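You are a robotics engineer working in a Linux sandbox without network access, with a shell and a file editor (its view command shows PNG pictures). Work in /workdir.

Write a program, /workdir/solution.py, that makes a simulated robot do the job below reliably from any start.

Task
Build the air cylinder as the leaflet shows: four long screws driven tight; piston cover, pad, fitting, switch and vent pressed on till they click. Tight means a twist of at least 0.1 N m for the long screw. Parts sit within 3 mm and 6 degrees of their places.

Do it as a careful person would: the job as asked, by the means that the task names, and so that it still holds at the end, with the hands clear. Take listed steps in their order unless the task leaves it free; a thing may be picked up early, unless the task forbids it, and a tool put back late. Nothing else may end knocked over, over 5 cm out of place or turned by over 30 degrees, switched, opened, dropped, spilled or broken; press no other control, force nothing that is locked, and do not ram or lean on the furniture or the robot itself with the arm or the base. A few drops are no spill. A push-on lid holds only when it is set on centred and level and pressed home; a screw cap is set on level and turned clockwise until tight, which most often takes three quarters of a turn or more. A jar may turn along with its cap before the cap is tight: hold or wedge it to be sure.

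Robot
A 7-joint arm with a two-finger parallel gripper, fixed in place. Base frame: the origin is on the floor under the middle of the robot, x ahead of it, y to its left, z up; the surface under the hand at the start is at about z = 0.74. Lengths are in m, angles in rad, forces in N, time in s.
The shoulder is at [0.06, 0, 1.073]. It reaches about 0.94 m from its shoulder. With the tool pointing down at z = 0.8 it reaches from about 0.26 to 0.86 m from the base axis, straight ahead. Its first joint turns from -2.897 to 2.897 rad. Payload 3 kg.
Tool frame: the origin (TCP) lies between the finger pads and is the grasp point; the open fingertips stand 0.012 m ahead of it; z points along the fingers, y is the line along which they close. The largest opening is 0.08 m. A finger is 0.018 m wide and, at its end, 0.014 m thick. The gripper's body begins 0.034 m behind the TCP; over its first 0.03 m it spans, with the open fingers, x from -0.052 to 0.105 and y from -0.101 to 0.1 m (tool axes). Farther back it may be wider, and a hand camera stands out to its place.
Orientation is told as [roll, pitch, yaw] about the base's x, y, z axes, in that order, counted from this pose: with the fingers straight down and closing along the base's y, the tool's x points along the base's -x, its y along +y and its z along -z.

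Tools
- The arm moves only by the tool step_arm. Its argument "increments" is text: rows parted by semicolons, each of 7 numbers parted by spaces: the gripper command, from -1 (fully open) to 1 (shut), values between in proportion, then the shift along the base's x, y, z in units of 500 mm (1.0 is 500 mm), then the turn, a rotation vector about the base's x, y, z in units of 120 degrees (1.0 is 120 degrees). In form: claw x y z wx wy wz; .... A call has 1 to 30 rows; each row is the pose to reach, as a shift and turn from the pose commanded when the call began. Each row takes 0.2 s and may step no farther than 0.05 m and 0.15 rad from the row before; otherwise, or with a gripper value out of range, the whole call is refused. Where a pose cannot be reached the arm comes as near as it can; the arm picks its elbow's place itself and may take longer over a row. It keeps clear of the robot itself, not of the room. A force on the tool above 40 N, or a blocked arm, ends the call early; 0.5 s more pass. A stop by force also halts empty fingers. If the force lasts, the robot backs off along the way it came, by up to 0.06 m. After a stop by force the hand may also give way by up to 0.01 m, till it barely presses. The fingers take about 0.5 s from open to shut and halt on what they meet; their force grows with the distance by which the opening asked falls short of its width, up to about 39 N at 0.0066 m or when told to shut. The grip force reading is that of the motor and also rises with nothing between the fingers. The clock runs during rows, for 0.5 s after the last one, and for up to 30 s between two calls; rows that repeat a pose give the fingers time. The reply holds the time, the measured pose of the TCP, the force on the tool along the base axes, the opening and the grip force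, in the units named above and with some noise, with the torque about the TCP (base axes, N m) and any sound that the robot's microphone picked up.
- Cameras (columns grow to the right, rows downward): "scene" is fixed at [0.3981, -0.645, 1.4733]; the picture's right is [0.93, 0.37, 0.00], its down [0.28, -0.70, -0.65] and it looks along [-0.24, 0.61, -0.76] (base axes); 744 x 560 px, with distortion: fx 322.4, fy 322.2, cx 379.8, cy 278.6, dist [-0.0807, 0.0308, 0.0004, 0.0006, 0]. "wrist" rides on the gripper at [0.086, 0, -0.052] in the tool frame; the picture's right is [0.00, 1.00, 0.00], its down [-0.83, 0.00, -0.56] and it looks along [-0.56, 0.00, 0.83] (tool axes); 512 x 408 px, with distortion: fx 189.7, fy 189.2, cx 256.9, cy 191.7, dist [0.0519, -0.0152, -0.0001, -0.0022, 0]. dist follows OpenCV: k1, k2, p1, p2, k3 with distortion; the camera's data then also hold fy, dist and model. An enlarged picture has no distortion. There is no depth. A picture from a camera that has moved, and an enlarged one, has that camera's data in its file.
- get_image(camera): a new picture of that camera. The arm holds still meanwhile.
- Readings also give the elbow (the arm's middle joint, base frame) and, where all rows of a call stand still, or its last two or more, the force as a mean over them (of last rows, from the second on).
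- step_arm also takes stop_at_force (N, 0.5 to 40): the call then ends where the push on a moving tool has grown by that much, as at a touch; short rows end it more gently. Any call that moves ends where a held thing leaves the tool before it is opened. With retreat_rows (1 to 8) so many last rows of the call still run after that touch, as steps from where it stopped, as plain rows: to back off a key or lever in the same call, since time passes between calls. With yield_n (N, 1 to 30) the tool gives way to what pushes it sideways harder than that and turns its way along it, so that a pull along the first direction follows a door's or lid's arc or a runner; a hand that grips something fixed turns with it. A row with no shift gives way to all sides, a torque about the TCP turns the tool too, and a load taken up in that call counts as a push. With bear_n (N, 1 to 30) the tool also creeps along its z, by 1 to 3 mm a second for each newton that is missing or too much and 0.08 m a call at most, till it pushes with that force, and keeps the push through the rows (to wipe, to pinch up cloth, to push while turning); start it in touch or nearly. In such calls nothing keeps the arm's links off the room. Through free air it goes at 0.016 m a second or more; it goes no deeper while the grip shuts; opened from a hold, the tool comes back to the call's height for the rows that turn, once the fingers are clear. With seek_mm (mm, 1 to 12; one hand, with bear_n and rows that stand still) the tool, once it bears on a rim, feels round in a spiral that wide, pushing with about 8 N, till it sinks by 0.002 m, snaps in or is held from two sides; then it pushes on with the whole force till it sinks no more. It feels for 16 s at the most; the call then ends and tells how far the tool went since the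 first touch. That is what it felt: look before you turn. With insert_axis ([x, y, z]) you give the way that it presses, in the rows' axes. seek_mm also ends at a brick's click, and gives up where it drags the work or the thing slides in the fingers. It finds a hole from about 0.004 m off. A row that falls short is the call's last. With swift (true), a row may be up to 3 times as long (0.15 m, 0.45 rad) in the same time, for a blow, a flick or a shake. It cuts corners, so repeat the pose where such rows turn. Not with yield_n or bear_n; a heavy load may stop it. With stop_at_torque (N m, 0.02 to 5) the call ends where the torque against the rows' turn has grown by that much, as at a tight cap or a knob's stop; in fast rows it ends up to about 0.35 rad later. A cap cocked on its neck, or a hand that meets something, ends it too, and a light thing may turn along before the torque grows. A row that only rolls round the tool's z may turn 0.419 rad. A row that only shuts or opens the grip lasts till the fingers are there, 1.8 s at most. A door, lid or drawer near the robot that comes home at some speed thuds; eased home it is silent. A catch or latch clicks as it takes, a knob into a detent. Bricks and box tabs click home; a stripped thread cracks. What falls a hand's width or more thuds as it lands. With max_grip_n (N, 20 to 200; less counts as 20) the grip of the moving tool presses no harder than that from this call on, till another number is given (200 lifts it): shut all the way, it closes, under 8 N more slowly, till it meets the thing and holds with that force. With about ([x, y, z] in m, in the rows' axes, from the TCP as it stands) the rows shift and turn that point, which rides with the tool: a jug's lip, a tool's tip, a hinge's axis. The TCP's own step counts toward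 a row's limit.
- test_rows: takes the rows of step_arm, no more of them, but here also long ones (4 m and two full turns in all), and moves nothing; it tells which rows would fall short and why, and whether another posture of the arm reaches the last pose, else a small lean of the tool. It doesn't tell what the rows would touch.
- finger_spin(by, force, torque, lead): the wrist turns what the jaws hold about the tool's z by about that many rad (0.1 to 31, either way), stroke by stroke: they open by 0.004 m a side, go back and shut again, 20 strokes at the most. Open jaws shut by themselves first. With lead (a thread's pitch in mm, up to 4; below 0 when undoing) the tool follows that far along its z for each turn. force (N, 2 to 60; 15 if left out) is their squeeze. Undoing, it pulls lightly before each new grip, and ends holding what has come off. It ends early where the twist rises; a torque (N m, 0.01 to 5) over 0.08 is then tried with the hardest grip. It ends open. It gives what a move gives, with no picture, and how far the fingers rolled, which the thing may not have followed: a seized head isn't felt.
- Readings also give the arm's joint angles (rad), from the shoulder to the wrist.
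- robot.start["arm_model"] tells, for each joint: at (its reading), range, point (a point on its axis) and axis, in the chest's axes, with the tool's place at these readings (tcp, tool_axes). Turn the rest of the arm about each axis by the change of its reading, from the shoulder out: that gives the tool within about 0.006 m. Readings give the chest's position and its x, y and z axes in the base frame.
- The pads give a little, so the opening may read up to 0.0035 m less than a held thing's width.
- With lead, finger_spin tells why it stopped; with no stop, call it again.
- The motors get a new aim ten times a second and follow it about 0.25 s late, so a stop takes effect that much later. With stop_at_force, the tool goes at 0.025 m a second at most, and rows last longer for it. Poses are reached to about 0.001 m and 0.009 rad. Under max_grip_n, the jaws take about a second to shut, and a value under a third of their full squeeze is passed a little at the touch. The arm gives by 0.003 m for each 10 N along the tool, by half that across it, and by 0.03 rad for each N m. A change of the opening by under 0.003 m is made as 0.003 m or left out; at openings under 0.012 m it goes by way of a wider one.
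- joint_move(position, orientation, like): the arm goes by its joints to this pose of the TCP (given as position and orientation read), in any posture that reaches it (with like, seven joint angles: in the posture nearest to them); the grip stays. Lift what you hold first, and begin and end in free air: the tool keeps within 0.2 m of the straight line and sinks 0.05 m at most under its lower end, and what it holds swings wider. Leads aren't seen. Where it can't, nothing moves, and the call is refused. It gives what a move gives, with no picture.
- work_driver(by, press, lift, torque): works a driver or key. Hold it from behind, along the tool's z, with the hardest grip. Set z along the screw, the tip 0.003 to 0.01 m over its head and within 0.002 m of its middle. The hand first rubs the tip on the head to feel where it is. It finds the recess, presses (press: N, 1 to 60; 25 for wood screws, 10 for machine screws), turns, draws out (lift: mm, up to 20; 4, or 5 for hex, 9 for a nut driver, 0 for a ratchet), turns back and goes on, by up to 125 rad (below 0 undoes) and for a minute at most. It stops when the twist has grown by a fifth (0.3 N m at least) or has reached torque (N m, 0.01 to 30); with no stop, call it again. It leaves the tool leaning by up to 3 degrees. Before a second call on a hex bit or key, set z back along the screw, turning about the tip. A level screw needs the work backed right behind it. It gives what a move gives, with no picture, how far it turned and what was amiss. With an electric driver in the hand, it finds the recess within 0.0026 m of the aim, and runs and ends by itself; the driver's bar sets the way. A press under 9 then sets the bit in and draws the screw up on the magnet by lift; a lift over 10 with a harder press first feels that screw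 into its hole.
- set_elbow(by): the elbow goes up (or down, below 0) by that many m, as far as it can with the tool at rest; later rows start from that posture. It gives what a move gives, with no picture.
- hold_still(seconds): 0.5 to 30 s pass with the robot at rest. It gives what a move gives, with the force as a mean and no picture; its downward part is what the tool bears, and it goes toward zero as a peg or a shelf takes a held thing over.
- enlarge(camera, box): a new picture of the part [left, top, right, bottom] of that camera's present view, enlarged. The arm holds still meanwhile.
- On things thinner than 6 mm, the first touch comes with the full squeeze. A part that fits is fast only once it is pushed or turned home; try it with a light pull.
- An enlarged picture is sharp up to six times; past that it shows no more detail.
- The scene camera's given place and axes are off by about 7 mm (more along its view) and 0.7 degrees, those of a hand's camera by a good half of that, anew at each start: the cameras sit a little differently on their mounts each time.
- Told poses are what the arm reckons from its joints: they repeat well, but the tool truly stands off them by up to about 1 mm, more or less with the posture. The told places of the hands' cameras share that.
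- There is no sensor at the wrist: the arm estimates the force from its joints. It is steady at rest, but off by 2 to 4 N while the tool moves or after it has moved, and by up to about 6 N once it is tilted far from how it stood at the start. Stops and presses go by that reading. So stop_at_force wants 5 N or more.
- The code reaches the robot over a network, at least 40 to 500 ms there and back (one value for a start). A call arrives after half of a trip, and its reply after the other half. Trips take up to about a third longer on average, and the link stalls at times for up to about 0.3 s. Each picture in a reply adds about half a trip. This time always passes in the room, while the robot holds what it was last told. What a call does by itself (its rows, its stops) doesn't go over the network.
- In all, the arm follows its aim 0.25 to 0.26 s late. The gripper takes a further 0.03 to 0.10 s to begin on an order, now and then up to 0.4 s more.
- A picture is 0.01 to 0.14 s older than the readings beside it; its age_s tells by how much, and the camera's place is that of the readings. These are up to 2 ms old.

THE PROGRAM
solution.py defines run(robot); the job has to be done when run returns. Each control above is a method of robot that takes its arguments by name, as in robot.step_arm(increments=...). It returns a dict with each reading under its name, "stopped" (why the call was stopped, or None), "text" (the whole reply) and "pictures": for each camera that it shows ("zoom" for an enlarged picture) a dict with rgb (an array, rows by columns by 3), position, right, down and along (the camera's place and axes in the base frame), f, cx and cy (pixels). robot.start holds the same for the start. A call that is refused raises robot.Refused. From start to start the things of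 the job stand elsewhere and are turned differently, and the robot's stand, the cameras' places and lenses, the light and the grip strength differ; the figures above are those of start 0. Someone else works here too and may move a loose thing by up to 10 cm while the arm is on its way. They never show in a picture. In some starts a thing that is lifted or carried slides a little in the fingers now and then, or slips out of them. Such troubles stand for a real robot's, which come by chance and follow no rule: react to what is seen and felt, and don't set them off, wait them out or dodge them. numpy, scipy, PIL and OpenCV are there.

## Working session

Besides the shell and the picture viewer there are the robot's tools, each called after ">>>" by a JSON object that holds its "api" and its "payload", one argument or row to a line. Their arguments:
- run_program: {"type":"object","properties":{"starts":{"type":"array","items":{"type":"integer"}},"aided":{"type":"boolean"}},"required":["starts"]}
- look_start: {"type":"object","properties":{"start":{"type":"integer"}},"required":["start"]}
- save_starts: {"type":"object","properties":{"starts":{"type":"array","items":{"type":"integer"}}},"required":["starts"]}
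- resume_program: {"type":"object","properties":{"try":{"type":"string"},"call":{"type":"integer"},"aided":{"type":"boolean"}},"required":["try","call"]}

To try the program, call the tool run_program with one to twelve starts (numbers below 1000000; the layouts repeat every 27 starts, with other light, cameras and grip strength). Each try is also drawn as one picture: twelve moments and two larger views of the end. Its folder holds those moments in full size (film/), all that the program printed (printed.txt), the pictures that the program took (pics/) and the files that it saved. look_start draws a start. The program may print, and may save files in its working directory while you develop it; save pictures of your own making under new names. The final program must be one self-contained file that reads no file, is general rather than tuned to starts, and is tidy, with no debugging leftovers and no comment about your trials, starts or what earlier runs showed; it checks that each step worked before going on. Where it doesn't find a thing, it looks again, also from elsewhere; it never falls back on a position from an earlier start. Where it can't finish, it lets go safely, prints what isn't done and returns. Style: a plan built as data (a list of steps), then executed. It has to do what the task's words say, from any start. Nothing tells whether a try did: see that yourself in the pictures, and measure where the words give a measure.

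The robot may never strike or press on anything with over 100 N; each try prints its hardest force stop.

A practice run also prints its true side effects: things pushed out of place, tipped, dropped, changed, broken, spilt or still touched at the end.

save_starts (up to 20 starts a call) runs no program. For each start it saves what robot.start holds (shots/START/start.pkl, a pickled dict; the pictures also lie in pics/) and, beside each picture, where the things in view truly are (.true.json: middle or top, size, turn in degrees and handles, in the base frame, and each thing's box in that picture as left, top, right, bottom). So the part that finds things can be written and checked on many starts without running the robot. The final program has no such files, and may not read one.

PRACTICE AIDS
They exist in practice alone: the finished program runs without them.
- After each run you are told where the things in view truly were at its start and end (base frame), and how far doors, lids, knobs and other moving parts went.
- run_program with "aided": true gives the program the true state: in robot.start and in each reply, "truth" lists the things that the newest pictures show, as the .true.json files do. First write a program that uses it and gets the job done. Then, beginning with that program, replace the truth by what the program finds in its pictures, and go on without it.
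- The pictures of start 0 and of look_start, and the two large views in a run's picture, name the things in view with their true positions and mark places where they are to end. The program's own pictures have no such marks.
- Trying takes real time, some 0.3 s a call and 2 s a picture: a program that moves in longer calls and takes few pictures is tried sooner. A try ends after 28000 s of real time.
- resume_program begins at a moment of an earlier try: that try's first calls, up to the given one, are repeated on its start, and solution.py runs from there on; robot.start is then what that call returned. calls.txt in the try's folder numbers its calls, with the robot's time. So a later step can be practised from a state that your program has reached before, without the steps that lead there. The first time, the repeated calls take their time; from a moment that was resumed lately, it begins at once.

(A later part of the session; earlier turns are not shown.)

```bash
cd /workdir && cat dev/src/90_skills* dev/src/95_plan*
```

```text
# ---------------------------------------------------------------- handling the parts

# How far a held thing may be from its planned hold, along and about the tool's axes: as gripped, turned, slid.
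HOLD_SPREADS = [[1.2 * MM, 0.6 * MM, 1.2 * MM, 0.01, 0.02, 0.01],
                [1.5 * MM, 0.6 * MM, 1.5 * MM, 0.01, 0.07, 0.01],
                [6 * MM, 0.6 * MM, 6 * MM, 0.02, 0.2, 0.02]]
# How far to the side of the aim a part is set on one try after another: across and along the line of the fingers.
DITHER = MM * np.array([[0, 0, 0], [0, 0, 0], [2, 0, 0], [-2, 0, 0], [0, 1.5, 0], [0, -1.5, 0]])


class Hand:
    """Takes things, carries them and sets them down, by what the camera shows and the arm feels."""

    def __init__(self, surveyor, planner):
        self.surveyor, self.planner = surveyor, planner
        self.pilot, self.camera = surveyor.pilot, surveyor.camera
        self.arm, self.things = self.pilot.arm, surveyor.things
        self.taken = None           # the transfer by which the load was taken

    def look(self, points, margin):
        view = self.camera.look(points, margin)
        self.arm.tool = view.tool
        return view

    def lower(self, goal, speed=0.025, force=8):
        """Goes to a pose unless it meets something. Returns by how much it stays above it."""
        self.arm.move(goal, speed=speed, stop_at_force=force)
        return self.arm.tool[2, 3] - goal[2, 3]

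    def sink(self, goal):
        """Lowers the load; a rim that it meets may steer it aside. Returns by how much it stays above the goal."""
        short, before = self.lower(goal), 1.0
        while 1.5 * MM < short < before - 0.7 * MM:
            short, before = self.lower(shifted(self.arm.tool, -UP * short), 0.015, 12), short
        return short

    def withdraw(self, least=0.06):
        """Rises till the fingers are above what stands near them."""
        tool = self.arm.tool
        top = around(obstacles(self.things), tool[:3, 3], 0.03)[:, 2].max(initial=0)
        goals = [shifted(tool, UP * 0.02), shifted(tool, UP * max(least, top + 0.035 - tool[2, 3]))]
        if not self.arm.move(*goals, speed=[0.05, 0.15]):
            self.arm.move(goals[-1], speed=0.05)

    def holds(self):
        grip = self.taken.grasp.grip
        return self.arm.opening / MM > 0.3 * grip.width + 0.7 * grip.closed

    def require_load(self):
        if not self.holds():
            kind, self.pilot.load = self.pilot.load.kind, None
            raise Lost(kind)

    def updated(self, way, planned):
        """The pose planned for taking or dragging a thing, now that it has been seen anew. It has to be clear still."""
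        thing, pick = way.thing, way.pick
        change = np.r_[thing.centre - planned.centre, UP * wrap(thing.yaw - planned.yaw)]
        tool = nudged(pick.tool, change, planned.centre)
        if (thing not in self.things or length(change[:3]) > 10 * MM or abs(change[5]) > 10 * DEG
                or abs(thing.pose[2, 2] - planned.pose[2, 2]) > 0.1
                or lift_needed(tool, pick.opening, obstacles(self.things, thing), 0.0) > 3 * MM):
            raise Trouble(f"things about the {thing.kind.name} are not where they were")
        return tool

    def approach(self, way):
        """Comes to just above a thing, with a look at its surroundings and a close one at itself.
        Returns the pose to go down to."""
        thing, pick, pilot, surveyor = way.thing, way.pick, self.pilot, self.surveyor
        planned = copy(thing)
        tall = [other.skin for other in surveyor.loose()
                if other.kind in LOOSE and other.centre[2] > BENCH_Z + 15 * MM and other.distance(thing.centre) < 0.2]
        self.arm.aim_fingers(pick.opening)
        pilot.travel(pilot.raised(shifted(pick.tool, UP * HEADROOM), Pilot.CRUISE), pick.joints)
        above = self.look(np.vstack([thing.skin, *tall]), 0.08)
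        surveyor.review(above)
        pilot.travel(shifted(self.updated(way, planned), UP * 0.04), pick.joints)
        surveyor.confirm([thing], [above, self.look(thing.skin, 10 * MM)],
                         np.maximum(resting_spread(thing.kind, 1.5 * MM), MM))
        tool = self.updated(way, planned)
        clear = np.clip(thing.skin[:, 2].max() + 18 * MM - tool[2, 3], 10 * MM, 0.04)
        pilot.travel(shifted(tool, UP * clear), pick.joints)
        return tool

    def take(self, transfer):
        thing, grip, arm, pilot = transfer.thing, transfer.grasp.grip, self.arm, self.pilot
        short = self.lower(self.approach(transfer))
        if short < 2.5 * MM:
            arm.fingers(grip.closed * MM)
        NOTE("grip", thing.kind.name, short=short / MM, opening=arm.opening / MM, width=transfer.grasp.grip.width)
        self.things.remove(thing)
        self.taken = transfer
        if not (self.holds() and -5 < arm.opening / MM - grip.width < 3):
            arm.fingers(transfer.pick.opening)
            self.withdraw()
            raise Lost(thing.kind)
        pilot.load = Thing(thing.kind, transfer.grasp.hold)
        lifted = shifted(arm.tool, UP * 0.03)
        arrived = arm.move(lifted, pilot.raised(lifted, Pilot.CRUISE), speed=[0.06, 0.2])
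        self.require_load()
        pilot.require(arrived)

    def drag(self, drag):
        """Slides a thing along the bench, and looks where it has come to lie."""
        thing, arm = drag.thing, self.arm
        tool = self.approach(drag)
        push = float(np.clip(8 + arm.force[2], 4, 14))
        self.lower(shifted(tool, -UP * 5 * MM), force=6)
        start = arm.tool
        arm.move(start, start, *[start @ step for step in drag.path], speed=0.035, bear_n=push, insert_axis=[0, 0, -1])
        thing.pose = at_height(arm.tool, start[2, 3]) @ inverse(start) @ thing.pose
        NOTE("dragged", thing.kind.name, height=(start[2, 3] - tool[2, 3]) / MM, push=push, force=arm.force, went=(arm.tool[:3, 3] - start[:3, 3]) / MM)
        self.withdraw()
        self.look_after(thing, 6 * MM)

    def look_after(self, thing, doubt):
        """Looks where a thing has come to rest."""
        self.surveyor.confirm([thing], [self.look(thing.skin, 10 * doubt)], resting_spread(thing.kind, doubt))

    def let_go(self, opening, where):
        """Opens the fingers and rises. Returns the thing, which is taken to be at a pose."""
        thing = Thing(self.pilot.load.kind, where)
        self.arm.fingers(opening)
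        self.pilot.load = None
        self.things.append(thing)
        self.withdraw()
        return thing

    def lay_down(self, stance):
        """Sets the load down by feel, and looks where it has come to lie."""
        tool = shifted(stance.tool, -UP * stance.fall)
        self.pilot.travel(shifted(tool, UP * (0.025 + self.rack_depth())), stance.joints)
        self.sink(tool)
        self.require_load()
        self.look_after(self.let_go(stance.opening, tool @ self.taken.grasp.hold), 4 * MM)

    def rack_depth(self):
        """How far the load reached down into the furniture that it was taken from."""
        thing = self.taken.thing
        racks = [other.skin[:, 2].max() for other in self.things
                 if other.kind in FURNITURE and other.distance(thing.skin).min() < -3 * MM]
        return max(racks, default=BENCH_Z) - BENCH_Z

    def work_shift(self, view, work, screen):
        """How far a view shows the work from where it is known to be, which is the arm's own error there."""
        return fit_edges([Sighting(view, thing.kind.shape, lambda x, t=thing.pose: shifted(t, x),
                                   in_line([screen] + [other for other in work if other is not thing], thing, view))
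                          for thing in work], [MM, MM, MM])[0] if work else np.zeros(3)

    def aim(self, goal, work):
        """Measures the load in the fingers and the work under it, in one picture. Returns the pose
        of the tool that brings the load to its goal."""
        self.require_load()
        load, grasp = self.pilot.load, self.taken.grasp
        view = self.look(np.vstack([self.pilot.load_skin(self.arm.tool), Thing(load.kind, goal).skin]), 15 * MM)
        fits = [measure(Thing(load.kind, view.tool @ grasp.hold), [view], spread, work, view.tool @ pose(UP * 3 * MM))
                for spread in HOLD_SPREADS]
        rank = int(np.argmax([support - 0.04 * rank for rank, (_, support) in enumerate(fits)]))
        held, support = fits[rank]
        shift = self.work_shift(view, work, held)
        NOTE("aim", rank=rank, support=[fit[1] for fit in fits], moved=(apply(inverse(view.tool), held.centre) - apply(grasp.hold, load.kind.shape.centre)) / MM, turned=angle_between((view.tool @ grasp.hold)[:3, 2], held.pose[:3, 2]) / DEG, shift=shift / MM, view=view, things=[held] + [Thing(t.kind, shifted(t.pose, shift)) for t in work])
        if support < 0.18:
            raise Trouble(f"the {load.kind.name} is not to be made out in the fingers")
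        load.pose = inverse(view.tool) @ held.pose
        if rank:
            grasp.hold = load.pose
        rot = goal[:3, :3] if load.kind.folds else turn_between(held.pose[:3, 2], goal[:3, 2]) @ held.pose[:3, :3]
        return pose(goal[:3, 3] + shift, rot) @ inverse(load.pose)

    def bring(self, seat, place=None):
        """Carries the load to just above the mouth of a seat. Returns the stance for letting go, as aimed."""
        for _ in range(3):
            grasp, kind = self.taken.grasp, self.pilot.load.kind
            place = place or self.planner.place(grasp.grip, grasp.hold, seat, obstacles(self.things))
            if not place:
                raise Trouble(f"the {kind.name} cannot be set down as it is held")
            seated = shifted(place.tool, -UP * place.fall)
            goal = Thing(kind, seated @ grasp.hold)
            bottom, girth = goal.skin[:, 2].min(), np.linalg.norm((goal.skin - goal.pose[:3, 3])[:, :2], axis=1).max()
            top = around(obstacles(seat.work), goal.pose[:3, 3], girth + 2 * MM)[:, 2].max(initial=seat.mouth)
            high, low = top + 25 * MM - bottom, max(seat.mouth + 8 * MM - bottom, place.fall)
            self.pilot.travel(shifted(seated, UP * high), place.joints)
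            tool = self.aim(goal.pose, seat.work)
            if length(tool[:3, 3] - seated[:3, 3]) < 8 * MM and angle_between(tool[:3, 2], seated[:3, 2]) < 5 * DEG:
                self.pilot.require(self.arm.move(shifted(tool, UP * (high - 12 * MM)), shifted(tool, UP * low), speed=0.05))
                return replace(place, tool=shifted(self.aim(goal.pose, seat.work), UP * place.fall))
            place = None
        raise Trouble(f"the {kind.name} does not stay put in the fingers")

    def line_up(self, tool):
        """Moves level till the tool is straight above a pose."""
        apart = inverse(tool) @ at_height(self.arm.tool, tool[2, 3])
        if length(apart[:3, 3]) > 0.3 * MM or length(rotvec_of(apart[:3, :3])) > 0.3 * DEG:
            self.arm.move(at_height(tool, max(self.arm.tool[2, 3] - 3 * MM, tool[2, 3])), speed=0.02)

    def set_down(self, seat, place=None):
        """Sets the load in a seat, far enough for it to be guided the rest of the way. Returns the thing."""
        for offset in DITHER:
            aimed = self.bring(seat, place)
            tool = shifted(aimed.tool, turn(UP * (heading(aimed.tool[:3, 1]) - np.pi / 2)) @ offset)
            self.line_up(tool)
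            start = self.arm.tool
            short = self.sink(tool)
            NOTE("lowered", short=short / MM, fall=aimed.fall / MM, force=self.arm.force)
            allowed = max(seat.most_fall - aimed.fall, 1.5 * MM)
            if short > allowed and seat.firm and self.holds():
                self.arm.bear_down(8, seek_mm=4)
                short = self.arm.tool[2, 3] - tool[2, 3]
                NOTE("felt", short=short / MM, aside=(self.arm.tool[:3, 3] - tool[:3, 3]) @ turn(UP * (heading(tool[:3, 1]) - np.pi / 2)) / MM, force=self.arm.force)
            self.require_load()
            if short < allowed:
                return self.let_go(aimed.opening, seat.poses[0])
            self.arm.move(at_height(self.arm.tool, start[2, 3]), speed=0.05)
            place = None
        raise Trouble(f"the {self.pilot.load.kind.name} does not go in")

    def locate(self, thing, work, reach):
        """Looks for a thing at its pose and up to a height above it. Returns it as seen, or None."""
        view = self.look(np.vstack([thing.skin, thing.skin + UP * reach]), 20 * MM)
        shift, best, most = self.work_shift(view, work, thing), None, 0.15
        for lift in np.arange(0, reach + MM, 4 * MM):
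            score, seen = verified(Thing(thing.kind, shifted(thing.pose, shift + UP * lift)), [view],
                                   [0.7 * MM, 0.7 * MM, 1.5 * MM, 0.03, 0.03, 0.03], work)
            score *= 1.25 if lift == 0 else 1
            if score > most:
                best, most = Thing(thing.kind, shifted(seen.pose, -shift)), score
        NOTE("locate", thing.kind.name, score=most, off=((best or thing).centre - thing.centre) / MM, lean=angle_between((best or thing).pose[:3, 2], UP) / DEG, yaw=wrap((best or thing).yaw - thing.yaw) / DEG, shift=shift / MM, view=view, things=[Thing(thing.kind, shifted((best or thing).pose, shift))])
        return best

    def touch(self, thing, opening, above):
        """Lowers the fingertips on a thing that may stand some way above its pose, and pushes it lightly.
        Returns how far above its pose they find it."""
        stance = self.planner.pushing(thing, opening)
        self.arm.aim_fingers(opening)
        self.pilot.travel(shifted(stance.tool, UP * (above + 8 * MM)), stance.joints)
        height = self.lower(shifted(stance.tool, -UP * 9 * MM), force=12) - 9 * MM
        NOTE("touch", thing.kind.name, height=height / MM, force=self.arm.force)
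        return height

    def press(self, force):
        """Pushes down, a little harder each time, till there is a click. Returns whether there was one."""
        for _ in range(10):
            if "snap" in self.arm.sounds or self.arm.force[2] > force:
                break
            if not self.arm.move(shifted(self.arm.tool, -UP * 3 * MM), speed=0.015):
                break
            NOTE("pressing", z=(self.arm.tool[2, 3] - BENCH_Z) / MM, force=self.arm.force)
        return "snap" in self.arm.sounds

    def drive(self):
        """Feels for the recess under the driver's tip and bears on it, which runs the driver till
        its clutch clicks. Returns where the tip was then, or None if there was no click."""
        arm, slack = self.arm, self.arm.twist
        arm.sounds = ""
        arm.bear_down(16, seek_mm=4)
        for _ in range(4):
            if "click" not in arm.sounds:
                arm.bear_down(18)
        tip = apply(arm.tool @ self.pilot.load.pose, UP * BIT_TIP * MM)
        self.draw_out(tip, slack)
        return tip if "click" in arm.sounds else None

    def draw_out(self, tip, slack):
        """Lifts the bit out of the recess, after giving way to the twist that would wedge it there."""
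        arm = self.arm
        for _ in range(6):
            twist = arm.twist - slack
            NOTE("draw out", twist=twist, force=arm.force, z=arm.tool[2, 3] / MM)
            if abs(twist) > 0.15:
                arm.move(nudged(arm.tool, np.r_[np.zeros(5), np.clip(0.07 * twist, -0.05, 0.05)], tip))
            elif arm.move(shifted(arm.tool, UP * 12 * MM), speed=0.02, stop_at_force=25):
                break
        self.pilot.require(arm.move(shifted(arm.tool, UP * 0.025), speed=0.04))


# ---------------------------------------------------------------- the steps

class Survey:
    def __str__(self):
        return "find the fixture, the parts and the driver"

    def run(self, job):
        job.surveyor.survey()


class ClearWays:
    def __str__(self):
        return "move aside the parts that would be hard to get at"

    def run(self, job):
        """Goes through the plan in thought, and makes room where a part could not be taken in its turn."""
        used, added = [], []
        for step in PLAN:
            if isinstance(step, Put):
                seat = step.seat(job)
                transfer = job.clear_way(step.kind, seat, used, added)
                used += [transfer.thing] if transfer else job.parts(step.kind, used)[:1]
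                added.append(Thing(step.kind, seat.poses[0]))


@dataclass
class Put:
    """Sets a part in its seat. Lengths are in mm, in the fixture's frame."""
    kind: Kind
    height: float               # of the seat
    mouth: float                # the height of the rim or pin that guides the part
    most_fall: float            # how far it may slide down by itself
    astride: float = 0          # the opening at which the fingertips bear on its top
    at: tuple = (0, 0)
    firm: bool = False          # the mouth bears being felt for

    def __str__(self):
        return f"put the {self.kind.name} in its place"

    def seat(self, job):
        seated = job.frame() @ pose(np.r_[self.at, self.height] * MM)
        return Seat([seated @ likeness for likeness in self.kind.likenesses()], self.most_fall * MM,
                    job.frame()[2, 3] + self.mouth * MM, tuple(job.surveyor.built), self.firm)

    def run(self, job):
        seat = self.seat(job)
        job.surveyor.at_hand(self.kind)
        transfer = (job.clear_way(self.kind, seat)
                    or job.planner.best_transfer(job.parts(self.kind), seat, job.things, CLEARANCES))
        if not transfer:
            raise Trouble(f"the hand cannot get at the {self.kind.name}")
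        NOTE("plan", self.kind.name, cost=(transfer.pick.cost, transfer.place.cost), fall=transfer.place.fall / MM, tilt=[np.arctan2(T[2, 0], -T[2, 2]) / DEG for T in (transfer.pick.tool, transfer.place.tool)])
        job.arm.sounds = ""
        job.hand.take(transfer)
        thing = job.hand.set_down(seat, transfer.place)
        self.check(job, thing, seat)
        job.surveyor.built.append(thing)

    def check(self, job, thing, seat):
        """Makes sure that the part has gone all the way down; one that hangs is pushed on."""
        hand = job.hand
        seen = hand.locate(thing, seat.work, 12 * MM)
        if seen and length(seen.centre - thing.centre) < 3 * MM and angle_between(seen.pose[:3, 2], UP) < 4 * DEG:
            thing.pose = nudged(thing.pose, np.r_[np.zeros(5), wrap(seen.yaw - thing.yaw)])
            return
        reach = seat.mouth + 15 * MM - thing.pose[2, 3]
        height = hand.touch(thing, self.astride * MM, reach)
        hand.withdraw()
        if abs(height) > 3 * MM:
            seen = height > 0 and hand.locate(thing, seat.work, reach)
            if not seen:
                job.things.remove(thing)
                raise Lost(thing.kind)
            thing.pose = seen.pose
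            raise Trouble(f"the {thing.kind.name} is stuck above its seat")


@dataclass
class Press:
    """Presses the part that was put last."""
    kind: Kind
    astride: float = 0

    def __str__(self):
        return f"press the {self.kind.name} on till it clicks"

    def run(self, job):
        job.hand.touch(job.surveyor.built[-1], self.astride * MM, 3 * MM)
        clicked = job.hand.press(35)
        job.hand.withdraw()
        if not clicked:
            raise Trouble(f"the {self.kind.name} did not click")


@dataclass
class Drive:
    """Drives a long screw, with the electric driver."""
    at: tuple

    def __str__(self):
        return "drive a long screw tight"

    def run(self, job):
        standing, driven = (job.frame() @ pose(np.r_[self.at, height] * MM) for height in (SCREW_SET, SCREW_DRIVEN))
        screw = min((thing for thing in job.surveyor.built if thing.kind is SCREW),
                    key=lambda thing: length(thing.pose[:3, 3] - standing[:3, 3]))
        head = screw.skin[:, 2].max()
        over = at_height(standing, head + (4 - BIT_TIP) * MM)
        seat = Seat([over @ spin for spin in spins_of(12)], 0.0, head, tuple(job.surveyor.built))
        job.hold(DRIVER, seat)
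        tool = job.hand.bring(seat).tool
        job.hand.line_up(tool)
        job.hand.lower(tool)
        tip = job.hand.drive()
        NOTE("driven", tip=None if tip is None else apply(inverse(driven), tip) / MM)
        job.hand.require_load()
        if tip is None or tip[2] > Thing(SCREW, driven).skin[:, 2].max() - MM:
            raise Trouble("the screw is not driven home")
        screw.pose = driven


class ReturnDriver:
    def __str__(self):
        return "put the electric driver back in its rack"

    def run(self, job):
        rack = next(thing for thing in job.things if thing.kind is DRIVER_RACK)
        seat = Seat([job.driver_home], 0.03, rack.skin[:, 2].max())
        job.hold(DRIVER, seat)
        driver = job.hand.set_down(seat)
        job.hand.look_after(driver, 2 * MM)
        if driver not in job.things or length(driver.pose[:3, 3] - job.driver_home[:3, 3]) > 10 * MM:
            raise Trouble("the driver is not in its rack")


BLOCK_TOP, BOSS_TOP, PISTON_TOP, BARREL_TOP, CAP_TOP, ROD_SHOULDER, ROD_TIP = 34, 44, 74, 137.4, 155.6, 178, 191.3
SCREW_SET, SCREW_DRIVEN = 32.5, 26.5

PLAN = [
    Survey(),
    ClearWays(),
    Put(GASKET, 34, BOSS_TOP, most_fall=8, astride=42),
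    Put(FITTING, 24.3, BLOCK_TOP, most_fall=8, at=PORT, firm=True),
    Press(FITTING),
    Put(SWITCH, 20.7, BLOCK_TOP, most_fall=10, at=POCKET, firm=True),
    Press(SWITCH),
    Put(ROD, 35.8, BOSS_TOP, most_fall=4),
    Put(SEAL, 49, ROD_SHOULDER, most_fall=125, astride=25),
    Put(MAGNET, 57, ROD_SHOULDER, most_fall=117, astride=25),
    Put(SEAL, 65, ROD_SHOULDER, most_fall=109, astride=25),
    Put(COVER, 74, ROD_SHOULDER, most_fall=100, astride=21),
    Press(COVER, astride=21),
    Put(SPRING, 82, ROD_SHOULDER, most_fall=90, astride=21),
    Put(BUMPER, 122.5, ROD_SHOULDER, most_fall=52, astride=21),
    Put(BARREL, 37.4, PISTON_TOP, most_fall=28, astride=34),
    Put(CAP, 137.6, BARREL_TOP, most_fall=4, astride=34),
    *[Put(SCREW, SCREW_SET, CAP_TOP, most_fall=25, at=at) for at in BOLTS],
    *[Drive(at) for at in BOLTS],
    ReturnDriver(),
    Put(BUSH, 139.6, ROD_SHOULDER, most_fall=13, astride=21),
    Put(WIPER, 160.8, ROD_SHOULDER, most_fall=14, astride=21),
    Put(PAD, 178.3, ROD_TIP, most_fall=9, firm=True),
    Press(PAD),
    Put(VENT, 144.6, CAP_TOP, most_fall=8, at=VENT_HOLE, firm=True),
    Press(VENT),
]


# ---------------------------------------------------------------- the job

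class Job:
    VEERS = np.array([0, 0, 50, -50, 100, -100]) * DEG      # each new try at a step comes from another side

    def __init__(self, robot):
        self.arm, self.things = Arm(robot), []
        self.pilot = Pilot(self.arm, self.things)
        self.surveyor = Surveyor(self.pilot, Camera(self.arm))
        self.planner = Planner(self.arm.chain, self.things)
        self.untangler = Untangler(self.surveyor, self.planner)
        self.hand = Hand(self.surveyor, self.planner)
        self.driver_home = None

    def frame(self):
        """The fixture's frame; once the front cap is on, turned as that is."""
        built = self.surveyor.built
        host = next((thing for thing in built if thing.kind is CAP), built[0])
        return pose(built[0].pose[:3, 3], host.pose[:3, :3])

    def parts(self, kind, used=()):
        return [thing for thing in self.surveyor.loose() if thing.kind is kind and thing not in used]

    def clear_way(self, kind, seat, used=(), added=()):
        """Moves things aside till a part of a kind can be brought to a seat with room to spare, in a scene
        that lacks the used things and has the added ones. Returns the transfer for that, or None."""
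        for moves_left in (4, 3, 2, 1, 0):
            scene, parts = [thing for thing in self.things if thing not in used] + list(added), self.parts(kind, used)
            transfer = self.planner.best_transfer(parts, seat, scene)
            remedies = (self.untangler.remedy(part, seat, scene) for part in parts)
            remedy = moves_left and not transfer and next(filter(None, remedies), None)
            if not remedy:
                NOTE("rehearsed", kind.name, cost=(transfer.pick.cost, transfer.place.cost) if transfer else "NONE")
                break
            NOTE(type(remedy).__name__, remedy.thing.kind.name, "for", kind.name, cost=remedy.pick.cost, opening=remedy.pick.opening / MM, tilt=np.arctan2(remedy.pick.tool[2, 0], -remedy.pick.tool[2, 2]) / DEG)
            if isinstance(remedy, Drag):
                self.hand.drag(remedy)
            else:
                self.hand.take(remedy)
                self.hand.lay_down(remedy.place)
        return transfer

    def hold(self, kind, seat):
        """Takes a tool for use at a seat, unless it is in the hand."""
        if not self.pilot.load:
            transfer = self.planner.best_transfer(self.surveyor.at_hand(kind), seat, self.things, CLEARANCES)
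            if not transfer:
                raise Trouble(f"the hand cannot get at the {kind.name}")
            self.hand.take(transfer)
            if self.driver_home is None:
                self.driver_home = levelled(transfer.thing)

    def recover(self, trouble, keep=None):
        """Puts the load back, unless it is of the kind to keep, and searches for a part that has gone astray."""
        try:
            if self.pilot.load:
                self.arm.fingers(self.hand.taken.grasp.grip.closed * MM)
                self.hand.require_load()
                if self.pilot.load.kind is not keep:
                    self.hand.lay_down(self.hand.taken.pick)
        except Lost as lost:
            trouble = lost
        if isinstance(trouble, Lost):
            self.arm.aim_fingers(WIDE_OPEN)
            self.surveyor.fallen.add(trouble.kind)
            self.surveyor.search_near([trouble.kind], self.arm.tool[:3, 3])

    def do(self, step):
        for veer in self.VEERS:
            self.planner.veer = veer
            try:
                return step.run(self)
            except Trouble as trouble:
                print(f"While trying to {step}: {trouble}.")
                NOTE("TROUBLE", trouble)
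                self.recover(trouble, keep=DRIVER)
        raise Trouble(f"could not {step}")

    def finish(self):
        """Leaves the hand empty and well above the bench."""
        try:
            self.recover(None)
        except Trouble:
            self.hand.lower(at_height(self.arm.tool, BENCH_Z))
            self.arm.fingers(WIDE_OPEN)
            self.pilot.load = None
        self.arm.move(self.pilot.raised(self.arm.tool, 0.28), speed=0.1)
```

```bash
cd /workdir && cat dev/src/10* dev/src/20* dev/src/30*
```

```text
"""Builds the air cylinder of the leaflet.

The wrist camera is calibrated on the fixture and the bench is surveyed. Every
part is then measured where it lies, gripped clear of its neighbours, measured
again in the fingers, set in its place and checked there.
"""
from copy import copy
from dataclasses import dataclass, field, replace
from functools import cached_property, lru_cache
from heapq import heapify, heappop, heappush
from itertools import cycle, product
from operator import attrgetter, itemgetter

import cv2
import numpy as np
from scipy.optimize import least_squares
from scipy.spatial import cKDTree
from scipy.spatial.transform import Rotation

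MM = 0.001
DEG = np.pi / 180
EX, EY, UP = np.eye(3)
BENCH_Z = 0.74
SKIN_STEP = 4 * MM
TOOL_DOWN = np.diag([-1.0, 1.0, -1.0])
WIDE_OPEN = 0.08


class Trouble(Exception):
    """A step did not work as it should."""


class Lost(Trouble):
    """A part has gone astray near the hand."""

    def __init__(self, kind):
        super().__init__(f"the {kind.name} has gone astray")
        self.kind = kind


# ---------------------------------------------------------------- geometry

def unit(v):
    return v / (np.linalg.norm(v, axis=-1, keepdims=True) + 1e-12)


def length(v):
    return float(np.linalg.norm(v))


def flat(v):
    return np.array([v[0], v[1], 0.0])


def turn(rotvec):
    return cv2.Rodrigues(np.asarray(rotvec, float))[0]


def turn_between(a, b):
    """The shortest turn that takes direction a to direction b."""
    return turn(unit(np.cross(a, b)) * angle_between(a, b))


def rotvec_of(rot):
    return Rotation.from_matrix(rot).as_rotvec()


def angle_between(a, b):
    return float(np.arctan2(length(np.cross(a, b)), np.dot(a, b)))


def heading(v):
    return float(np.arctan2(v[1], v[0]))


def wrap(angle, period=2 * np.pi):
    return (angle + period / 2) % period - period / 2


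def pose(p=(0, 0, 0), rot=None):
    t = np.eye(4)
    t[:3, 3] = p
    if rot is not None:
        t[:3, :3] = rot
    return t


def inverse(t):
    return pose(-t[:3, :3].T @ t[:3, 3], t[:3, :3].T)


def apply(t, points):
    return np.asarray(points, float) @ t[:3, :3].T + t[:3, 3]


def shifted(t, by):
    return pose(t[:3, 3] + by, t[:3, :3])


def at_height(t, z):
    return shifted(t, UP * (z - t[2, 3]))


def nudged(t, x, pivot=None):
    """The pose shifted by x[:3] and turned by x[3:] about a pivot, or else its own origin."""
    rot = turn(x[3:6])
    pivot = t[:3, 3] if pivot is None else pivot
    return pose(pivot + x[:3] + rot @ (t[:3, 3] - pivot), rot @ t[:3, :3])


def blend(a, b, share):
    rot = turn(share * rotvec_of(b[:3, :3] @ a[:3, :3].T)) @ a[:3, :3]
    return pose(a[:3, 3] + share * (b[:3, 3] - a[:3, 3]), rot)


def spins_of(count):
    """Evenly spaced turns about z, as poses."""
    return [pose(rot=turn(UP * angle)) for angle in np.linspace(0, 2 * np.pi, count, endpoint=False)]


def tool_axes(yaw, tilt=0.0):
    """Fingers down with the camera behind them as seen along yaw; a positive
    tilt raises the camera's side."""
    return turn(UP * yaw) @ turn(EY * tilt) @ TOOL_DOWN

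# ---------------------------------------------------------------- shapes

def box_crossing(points, way, half):
    """How far from the points lines along way enter and leave a box about the origin."""
    rate = 1 / np.where(np.abs(way) < 1e-9, 1e-9, way)
    middle, span = -points * rate, half * np.abs(rate)
    enter, leave = (middle - span).T, (middle + span).T
    return np.maximum(np.maximum(enter[0], enter[1]), enter[2]), np.minimum(np.minimum(leave[0], leave[1]), leave[2])


class Block:
    """A box between two corners, with rounded edges, in mm."""

    def __init__(self, paint, low, high, rounding=0.0):
        self.paint, self.rounding, self.lines = paint, rounding * MM, []
        low, high = np.array(low) * MM, np.array(high) * MM
        self.centre, self.half = (low + high) / 2, np.abs(high - low) / 2

    def distance(self, points):
        q = np.abs(points - self.centre) - self.half
        return np.linalg.norm(np.maximum(q, 0), axis=-1) + np.minimum(q.max(-1), 0)

    def hides(self, points, way):
        enter, leave = box_crossing(points - self.centre, way, self.half - 0.3 * self.rounding - 0.1 * MM)
        return np.minimum(leave, 1) > np.maximum(enter, 0)

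    def outline(self, eye):
        """The twelve edges, each where an eye sees it on its rounding."""
        lines, core = [], self.half - self.rounding
        for along, u, v in (np.roll(np.eye(3), k, 0) for k in range(3)):
            for out in (u + v, u - v, v - u, -u - v):
                middle = self.centre + core * out
                side = unit(u * ((eye - middle) @ v) - v * ((eye - middle) @ u))
                side *= np.sign(side @ out)
                way = side if (side * out >= 0).all() else unit(out)
                lines.append(middle + self.rounding * way + np.outer([-1, 1], core * along))
        return lines

    def skin(self):
        step = max(SKIN_STEP, length(self.half) / 25)
        ticks = [np.linspace(-h, h, int(2 * h / step) + 2) for h in self.half]
        grid = np.stack(np.meshgrid(*ticks), -1).reshape(-1, 3)
        return self.centre + grid[(np.abs(grid) > self.half - 1e-9).any(1)]


class Lathe:
    """A turned body, from its outer and inner profiles: (radius, height) in mm."""

    def __init__(self, paint, outer, inner=(), edges=True):
        self.paint = paint
        self.outer = np.array(outer, float) * MM
        self.inner = np.array(inner, float).reshape(-1, 2) * MM
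        low, high = self.outer[0, 1], self.outer[-1, 1]
        self.centre = UP * (low + high) / 2
        self.half = np.array([self.outer[:, 0].max(), self.outer[:, 0].max(), (high - low) / 2])
        self.bands = [(a, b) for a, b in zip(self.outer, self.outer[1:]) if b[1] > a[1]]
        self.lines = [circle(r / MM, z / MM) for r, z in [*self.outer, *self.inner] if edges]

    def distance(self, points):
        """The distance from the body with its bore filled."""
        r, z = np.hypot(points[..., 0], points[..., 1]), points[..., 2]
        gaps = []
        for a, b in self.bands:
            side, end = r - max(a[0], b[0]), np.maximum(a[1] - z, z - b[1])
            gaps.append(np.hypot(np.maximum(side, 0), np.maximum(end, 0))
                        + np.minimum(np.maximum(side, end), 0))
        return np.min(gaps, 0)

    def contains(self, points):
        r, z = np.hypot(points[..., 0], points[..., 1]), points[..., 2]
        slack = 0.1 * MM
        inside = (z > self.outer[0, 1] + slack) & (z < self.outer[-1, 1] - slack)
        for dz in (-slack / 2, slack / 2):
            inside &= r < np.interp(z + dz, self.outer[:, 1], self.outer[:, 0]) - slack
            if len(self.inner):
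                inside &= r > np.interp(z + dz, self.inner[:, 1], self.inner[:, 0]) + slack
        return inside

    def hides(self, points, way):
        enter, leave = box_crossing(points - self.centre, way, self.half)
        enter, leave = np.maximum(enter, 0), np.minimum(leave, 1)
        hidden = leave > enter
        steps = enter[hidden, None] + (leave - enter)[hidden, None] * np.linspace(0.05, 1, 32) ** 2
        hidden[hidden] = self.contains(points[hidden, None] + steps[..., None] * way[hidden, None]).any(1)
        return hidden

    def outline(self, eye):
        """The lines along which the body's sides turn away from an eye."""
        lines = []
        for a, b in self.bands:
            slope = (b[0] - a[0]) / (b[1] - a[1])
            cos = (a[0] + slope * (eye[2] - a[1])) / (np.hypot(eye[0], eye[1]) + 1e-9)
            if abs(cos) < 1 and b[1] - a[1] > 2 * MM:
                for side in (-1, 1):
                    out = turn(UP * (heading(eye) + side * np.arccos(cos)))[:, 0]
                    lines.append(np.array([out * r + UP * z for r, z in (a, b)]))
        return lines

    def skin(self):
        bore = self.inner if len(self.inner) else self.outer[[0, -1]] * [0, 1]
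        rim = np.vstack([bore[:1], self.outer, bore[::-1] if len(self.inner) else bore[1:]])
        rings = []
        for a, b in zip(rim, rim[1:]):
            for r, z in np.linspace(a, b, int(length(b - a) / SKIN_STEP) + 2)[:-1]:
                phi = np.linspace(0, 2 * np.pi, int(2 * np.pi * r / SKIN_STEP) + 2)[:-1]
                rings.append(np.stack([r * np.cos(phi), r * np.sin(phi), z + 0 * phi], 1))
        return np.vstack(rings)


class Coil(Lathe):
    """A wire spring, in mm. Its outline is that of the wire, and it hides nothing."""

    def __init__(self, paint, radius, wire, height, turns):
        super().__init__(paint, [(radius + wire, 0), (radius + wire, height)],
                         [(radius - wire, 0), (radius - wire, height)], edges=False)
        share = np.linspace(0, 1, 200)
        phi = 2 * np.pi * turns * share
        self.path = MM * np.stack([radius * np.cos(phi), radius * np.sin(phi), wire + share * (height - 2 * wire)], 1)
        self.wire = wire * MM

    def hides(self, points, way):
        return np.zeros(len(points), bool)

    def outline(self, eye):
        side = self.wire * unit(np.cross(np.gradient(self.path, axis=0), eye - self.path))
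        return [self.path + side, self.path - side]


def circle(radius, z, at=(0, 0)):
    phi = np.linspace(0, 2 * np.pi, 97)
    return MM * np.stack([at[0] + radius * np.cos(phi), at[1] + radius * np.sin(phi), z + 0 * phi], 1)


def rectangle(x0, y0, x1, y1, z):
    corners = MM * np.array([[x0, y0, z], [x1, y0, z], [x1, y1, z], [x0, y1, z]])
    return [corners[[i, (i + 1) % 4]] for i in range(4)]


def ring(paint, outer, inner, height, bevel=1.0, lead=1.0):
    ro, ri = outer / 2, inner / 2
    side = [(ro - bevel, 0), (ro, bevel), (ro, height - bevel), (ro - bevel, height)]
    bore = [(ri + lead, 0), (ri, lead), (ri, height - lead), (ri + lead, height)]
    return Lathe(paint, side if bevel else side[1:3], bore if lead else bore[1:3])


class Shape:
    """Solid bodies and further visible lines, in a thing's own frame."""

    def __init__(self, *solids, lines=()):
        self.solids = solids
        self.lines = [line for solid in solids for line in solid.lines] + list(lines)
        skins = [solid.skin() for solid in solids]
        self.skin = np.vstack(skins)
        self.paints = np.repeat([solid.paint for solid in solids], [len(skin) for skin in skins])
        self.centre = (self.skin.min(0) + self.skin.max(0)) / 2
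        self.radius = float(np.linalg.norm(self.skin - self.centre, axis=1).max())

    def distance(self, points):
        return np.min([solid.distance(points) for solid in self.solids], 0)

    def hides(self, points, eye):
        """Which points the shape hides from an eye, all in the shape's frame."""
        return np.any([solid.hides(points, eye - points) for solid in self.solids], 0)

    def edges(self, eye, step):
        """Points along the lines that an eye sees, and the lines' directions there."""
        points, ways = [], []
        for line in self.lines + [line for solid in self.solids for line in solid.outline(eye)]:
            run = np.r_[0, np.cumsum(np.linalg.norm(np.diff(line, axis=0), axis=1))]
            count = max(2, round(run[-1] / step))
            at = (np.arange(count) + 0.5) / count * run[-1]
            points.append(np.stack([np.interp(at, run, line[:, k]) for k in range(3)], 1))
            ways.append(unit(np.diff(line, axis=0))[np.searchsorted(run, at) - 1])
        points, ways = np.vstack(points), np.vstack(ways)
        seen = ~self.hides(points, eye)
        return points[seen], ways[seen]


# ---------------------------------------------------------------- the things of the job

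@dataclass(eq=False)
class Grip:
    """A way to hold a thing, in mm and degrees."""
    point: tuple                # midway between the fingers, in the thing's frame
    width: float
    depth: float = 9            # how far the fingertips go down past the point
    spins: tuple = ()           # turns of the hand about the thing's axis; any if it is round
    most_tilt: float = 90       # how far the camera's side may be raised
    closed: float = 0           # the opening to ask for; a soft thing keeps its shape in a light grip


@dataclass(eq=False)
class Kind:
    """What is known of a sort of thing beforehand."""
    name: str
    shape: Shape
    rests: list                 # the ways it stands or lies, as poses over a point of the bench
    folds: int = 0              # how often it looks the same in a turn about its axis; 0 if round
    grips: tuple = ()
    flips: bool = False         # either end may be up
    lean: float = 1 * DEG       # how far it may lean from a rest
    rise: float = 1 * MM        # how far it may lie above a rest
    phases: int = 1             # how many turns about its axis to try in a picture
    tumbles: tuple = ()         # further ways in which it may lie after a fall

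    def likenesses(self, steps=24):
        """The turns in its own frame that leave it as it was."""
        spins = spins_of(self.folds or steps)
        flip = pose(2 * self.shape.centre * UP, turn(EY * np.pi))
        return spins + [flip @ spin for spin in spins if self.flips]


@dataclass(eq=False)
class Thing:
    kind: Kind
    pose: np.ndarray

    @property
    def centre(self):
        return apply(self.pose, self.kind.shape.centre)

    @property
    def skin(self):
        return apply(self.pose, self.kind.shape.skin)

    @property
    def upright(self):
        return abs(self.pose[2, 2]) > 0.7

    @property
    def tumbled(self):
        ups = [self.pose[2, 2], -self.pose[2, 2]][:1 + self.kind.flips]
        return all(abs(rest[2, 2] - up) > 0.5 for rest, up in product(self.kind.rests, ups))

    @property
    def yaw(self):
        return heading(self.pose[:3, 0]) * bool(self.kind.folds) if self.upright else heading(self.pose[:3, 2])

    def distance(self, points):
        return self.kind.shape.distance(apply(inverse(self.pose), points))

    def hides(self, points, eye):
        back = inverse(self.pose)
        return self.kind.shape.hides(apply(back, points), apply(back, eye))


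def standing(height=0.0):
    return pose(UP * height * MM)


def lying(near, far):
    """The rest of a turned body on two points of its profile, (radius, height) in mm."""
    rot = turn(EY * (np.pi / 2 + np.arctan2(near[0] - far[0], far[1] - near[1])))
    return pose(-rot @ np.array([near[0], 0, near[1]]) * MM, rot)


def tipped(axis, degrees, height):
    """The rest of a thing that has tipped about an axis, with its origin at a height in mm."""
    return pose(UP * height * MM, turn(axis * degrees * DEG))


def ring_kind(name, paint, outer, inner, bevel=1.0):
    return Kind(name, Shape(ring(paint, outer, inner, 8, bevel)), [standing()], 0, [Grip((0, 0, 4), outer, 3)], True,
                tumbles=[tipped(EY, 90, outer / 2)])


def rack_kind(name, x, y, height):
    return Kind(name, Shape(Block("wood", (-x, -y, 0), (x, y, height))), [standing()], 2)


BOLTS = [(x, y) for x in (-21.05, 21.05) for y in (-21.05, 21.05)]
PORT, POCKET, VENT_HOLE = (52.2, 0), (-49.7, 0), (0, 46.6)

FIXTURE = Kind("fixture", Shape(
    Block("grey", (-90, -55, 0), (90, 55, 12), 0.7),
    Block("grey", (-63.3, -29, 12), (67.7, 29, 34), 0.5),
    Block("yellow", (-70, -53, 11.7), (70, -47.4, 12.1)),
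    Lathe("steel", [(19.8, 34), (19.8, 42.5), (18.3, 44)], [(6.05, 34), (6.05, 43), (7.05, 44)]),
    lines=[circle(5.67, 34, at) for at in BOLTS] + [circle(5.1, 34, PORT)] + rectangle(-55.1, -7.4, -44.3, 7.4, 34),
), [standing()], 1)
LEAFLET = Kind("leaflet", Shape(Block("paper", (-211, 0, -2), (211, 301, 0))), [tipped(EX, 60, 2)], 1)
DRIVER_RACK = rack_kind("driver rack", 95, 35, 70)
SCREW_RACK = rack_kind("screw rack", 85, 30, 58)
SWITCH_RACK = rack_kind("switch rack", 105, 30, 22)
CAP_HOLDER = rack_kind("cap holder", 55, 25, 11.3)
GASKET_HOLDER = Kind("gasket holder", Shape(
    Block("wood", (-30, -35, 0), (30, 35, 8)), Block("wood", (-8, -30, 8), (8, 30, 16))), [standing()], 2)
HAND_DRIVER = Kind("hand driver", Shape(
    Lathe("lemon", [(10, 85), (11, 105), (15, 130), (15, 185), (11, 197)])), [standing()])
BIT_TIP = 7
DRIVER = Kind("electric driver", Shape(
    Lathe("steel", [(0.8, BIT_TIP), (3.3, BIT_TIP + 5), (3.3, 92)], edges=False),
    Lathe("black", [(4.5, 92), (14.2, 99.5), (14.2, 117)]),
    Block("scarlet", (-4, -32, 104), (4, 0, 112), 0.8),
    Block("scarlet", (-21, -21, 117), (21, 21, 226), 6.5),
    lines=[MM * np.array([[x, y, 131.4], [x, y, 195.5]]) for x in (-21.05, 21.05) for y in (-13, 13)]
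    + [MM * np.array([[x, -13, z], [x, 13, z]]) for x in (-21.05, 21.05) for z in (131.4, 195.5)],
), [standing()], 1, [Grip((0, 0, 206), 42, spins=(0, 90, 180), most_tilt=3)])

SWITCH = Kind("switch", Shape(
    Block("orange", (-4, -6, 0), (4, 6, 14), 1), Block("orange", (-6, -8, 14), (6, 8, 54), 1.3),
    lines=[circle(2, 54)]), [standing(8)], 2,
    [Grip((0, 0, 44), 16, spins=(0, 180)), Grip((0, 0, 44), 12, spins=(90, 270))],
    tumbles=[tipped(EY, 90, 6), tipped(EX, 90, 8)])
GASKET = Kind("gasket", Shape(ring("red", 49.8, 40.3, 4, 0, 0)), [standing(16)], 0,
              [Grip((0, 0, 3), 50, 3.5), Grip((0, 0, 4), 50, 3)], True, tumbles=[standing()])
FITTING = Kind("fitting", Shape(
    Lathe("steel", [(2.9, 0), (3.9, 1), (3.9, 11.6), (8.7, 11.6), (8.7, 18.2)]),
    Lathe("black", [(7.25, 18.2), (7.25, 33.7)]),
    Lathe("blue", [(7.6, 33.7), (7.6, 37.6)])), [lying((8, 14), (7.6, 37))], 0,
    [Grip((0, 0, 29), 15), Grip((0, 0, 34), 15), Grip((0, 0, 15), 17.4)], lean=3 * DEG)
ROD = Kind("rod", Shape(
    Lathe("steel", [(4.8, 0), (5.8, 1), (5.8, 8), (18.5, 8), (18.5, 13)]),
    Lathe("steel", [(10, 13), (10, 37), (9, 38)]),
    Lathe("steel", [(8, 38), (8, 141.5), (7, 142.5), (5, 142.5), (5, 154.5), (4, 155.5)]),
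), [standing(), lying((18.5, 13), (8, 142))], 0,
    [Grip((0, 0, z), 16) for z in (131, 95, 70, 52)] + [Grip((0, 0, 29), 20)], rise=4 * MM)
SEAL = ring_kind("seal", "blue", 39.3, 20.6)
MAGNET = ring_kind("magnet", "brown", 37.1, 20.7)
COVER = ring_kind("piston cover", "white", 37.1, 16.5, 0)
SPRING = Kind("spring", Shape(Coil("steel", 11.5, 1, 39.5, 7)), [standing()], 0, [Grip((0, 0, 30), 25)], True,
              phases=5, tumbles=[tipped(EY, 90, 12.5)])
BUMPER = ring_kind("bumper", "yellow", 30.1, 16.5)
BARREL = Kind("barrel", Shape(ring("grey", 48, 40.3, 100, 0.5, 1.2)), [standing()], 0,
              [Grip((0, 0, 96), 48, 7), Grip((0, 0, 80), 48)], True, tumbles=[tipped(EY, 90, 24)])
CAP = Kind("front cap", Shape(
    Block("grey", (-28.8, -28.8, 0), (28.8, 59.6, 18), 0.5),
    Lathe("grey", [(18.8, -6), (19.8, -5), (19.8, 0)], edges=False),
    lines=[circle(3.9, 18, at) for at in BOLTS] + [circle(12.2, 18), circle(4.85, 18, VENT_HOLE)],
), [tipped(EX, -6, 7)], 1,
    [Grip((0, y, 14), 57.6, 5, (90, 270)) for y in (16, 34, -2, 48, -17)], lean=8 * DEG, rise=4 * MM,
    tumbles=[tipped(EY, 180, 18), tipped(EX, 90, 28.8), tipped(EX, -90, 59.6)])
SCREW = Kind("long screw", Shape(
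    Lathe("steel", [(2.3, 0), (3, 0.7), (3, 130.5), (5.4, 130.5), (5.4, 133.6), (4.5, 134.5)])),
    [standing(8)], 0, [Grip((0, 0, 119), 6)], tumbles=[lying((3, 0.7), (5.4, 132))])
BUSH = Kind("bush", Shape(
    Lathe("brass", [(10.75, 0), (10.75, 16.5), (15, 16.5), (15, 20.5), (14.5, 21)], [(8.3, 0), (8.3, 20), (9.3, 21)]),
), [standing()], 0, [Grip((0, 0, 19), 30, 5), Grip((0, 0, 6), 21.5)],
    tumbles=[lying((10.75, 0), (15, 16.5)), tipped(EY, 180, 21)])
WIPER = ring_kind("wiper", "green", 26, 16.5)
PAD = Kind("pad", Shape(Lathe("black", [(18, 0), (18, 20.7), (15.2, 23.5)]), lines=[circle(5.5, 0)]), [standing()], 0,
           [Grip((0, 0, 14), 36, closed=32)], tumbles=[tipped(EY, 90, 18), tipped(EY, 180, 23.5)])
VENT = Kind("vent", Shape(
    Lathe("brass", [(2.95, 0), (3.95, 1), (3.95, 11), (9.3, 11), (9.3, 17)]),
    Lathe("ochre", [(8.5, 17), (7.5, 42), (5.5, 44)])), [lying((8.5, 14), (7.5, 42))], 0,
    [Grip((0, 0, 31), 16), Grip((0, 0, 37), 15.5), Grip((0, 0, 15), 18.6)], lean=3 * DEG)

LOOSE = [FITTING, ROD, SEAL, MAGNET, SEAL, COVER, SPRING, BUMPER, BARREL, CAP, BUSH, WIPER, PAD, VENT]
FURNITURE = {       # with what belongs to each piece, in its frame
    LEAFLET: [(LEAFLET, pose([0, 0.301, 0], turn(EX * -120 * DEG)))],
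    DRIVER_RACK: [(DRIVER, pose([-0.0425, 0, 0])), (HAND_DRIVER, pose([0.0425, 0, 0]))],
    SCREW_RACK: [(SCREW, pose([x, 0, 0.008])) for x in (-0.06, -0.02, 0.02, 0.06)],
    SWITCH_RACK: [(SWITCH, pose([0.075, 0, 0.008]))],
    GASKET_HOLDER: [(GASKET, standing(16))],
    CAP_HOLDER: [],
}


@lru_cache
def fingers_shape(opening_mm):
    """The fingers in the tool's frame."""
    gap = opening_mm / 2
    return Shape(*[Block("black", (-x, side * (gap + y0), z0), (x, side * (gap + y1), z1)) for side in (-1, 1)
                   for x, y0, y1, z0, z1 in [(9, 0, 14, -6, 12), (10, 4, 20, -20, -6), (11, 4, 27, -35, -20)]])


PALM = Shape(Block("white", (-23, -104, -50), (23, 104, -34)), Block("white", (-28, -104, -70), (28, 104, -50)),
             Block("white", (-32, -104, -104), (32, 104, -70)), Block("black", (-53, -16, -77), (-23, 16, -34)))
WRIST = Shape(Block("black", (23, -7, -92), (75, 7, -55)), Block("black", (68, -16, -70), (91, 16, -34)),
              Block("black", (91, -16, -66), (98, 16, -38)), Block("black", (98, -16, -62), (105, 16, -46)),
              Block("white", (-45, -45, -170), (45, 45, -104)), Block("white", (-33, -95, -152), (33, 95, -104)))


@lru_cache
def hand_kind(opening_mm):
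    """What the wrist camera can see of the hand."""
    return Kind("hand", Shape(*fingers_shape(opening_mm).solids, *PALM.solids), [])
```

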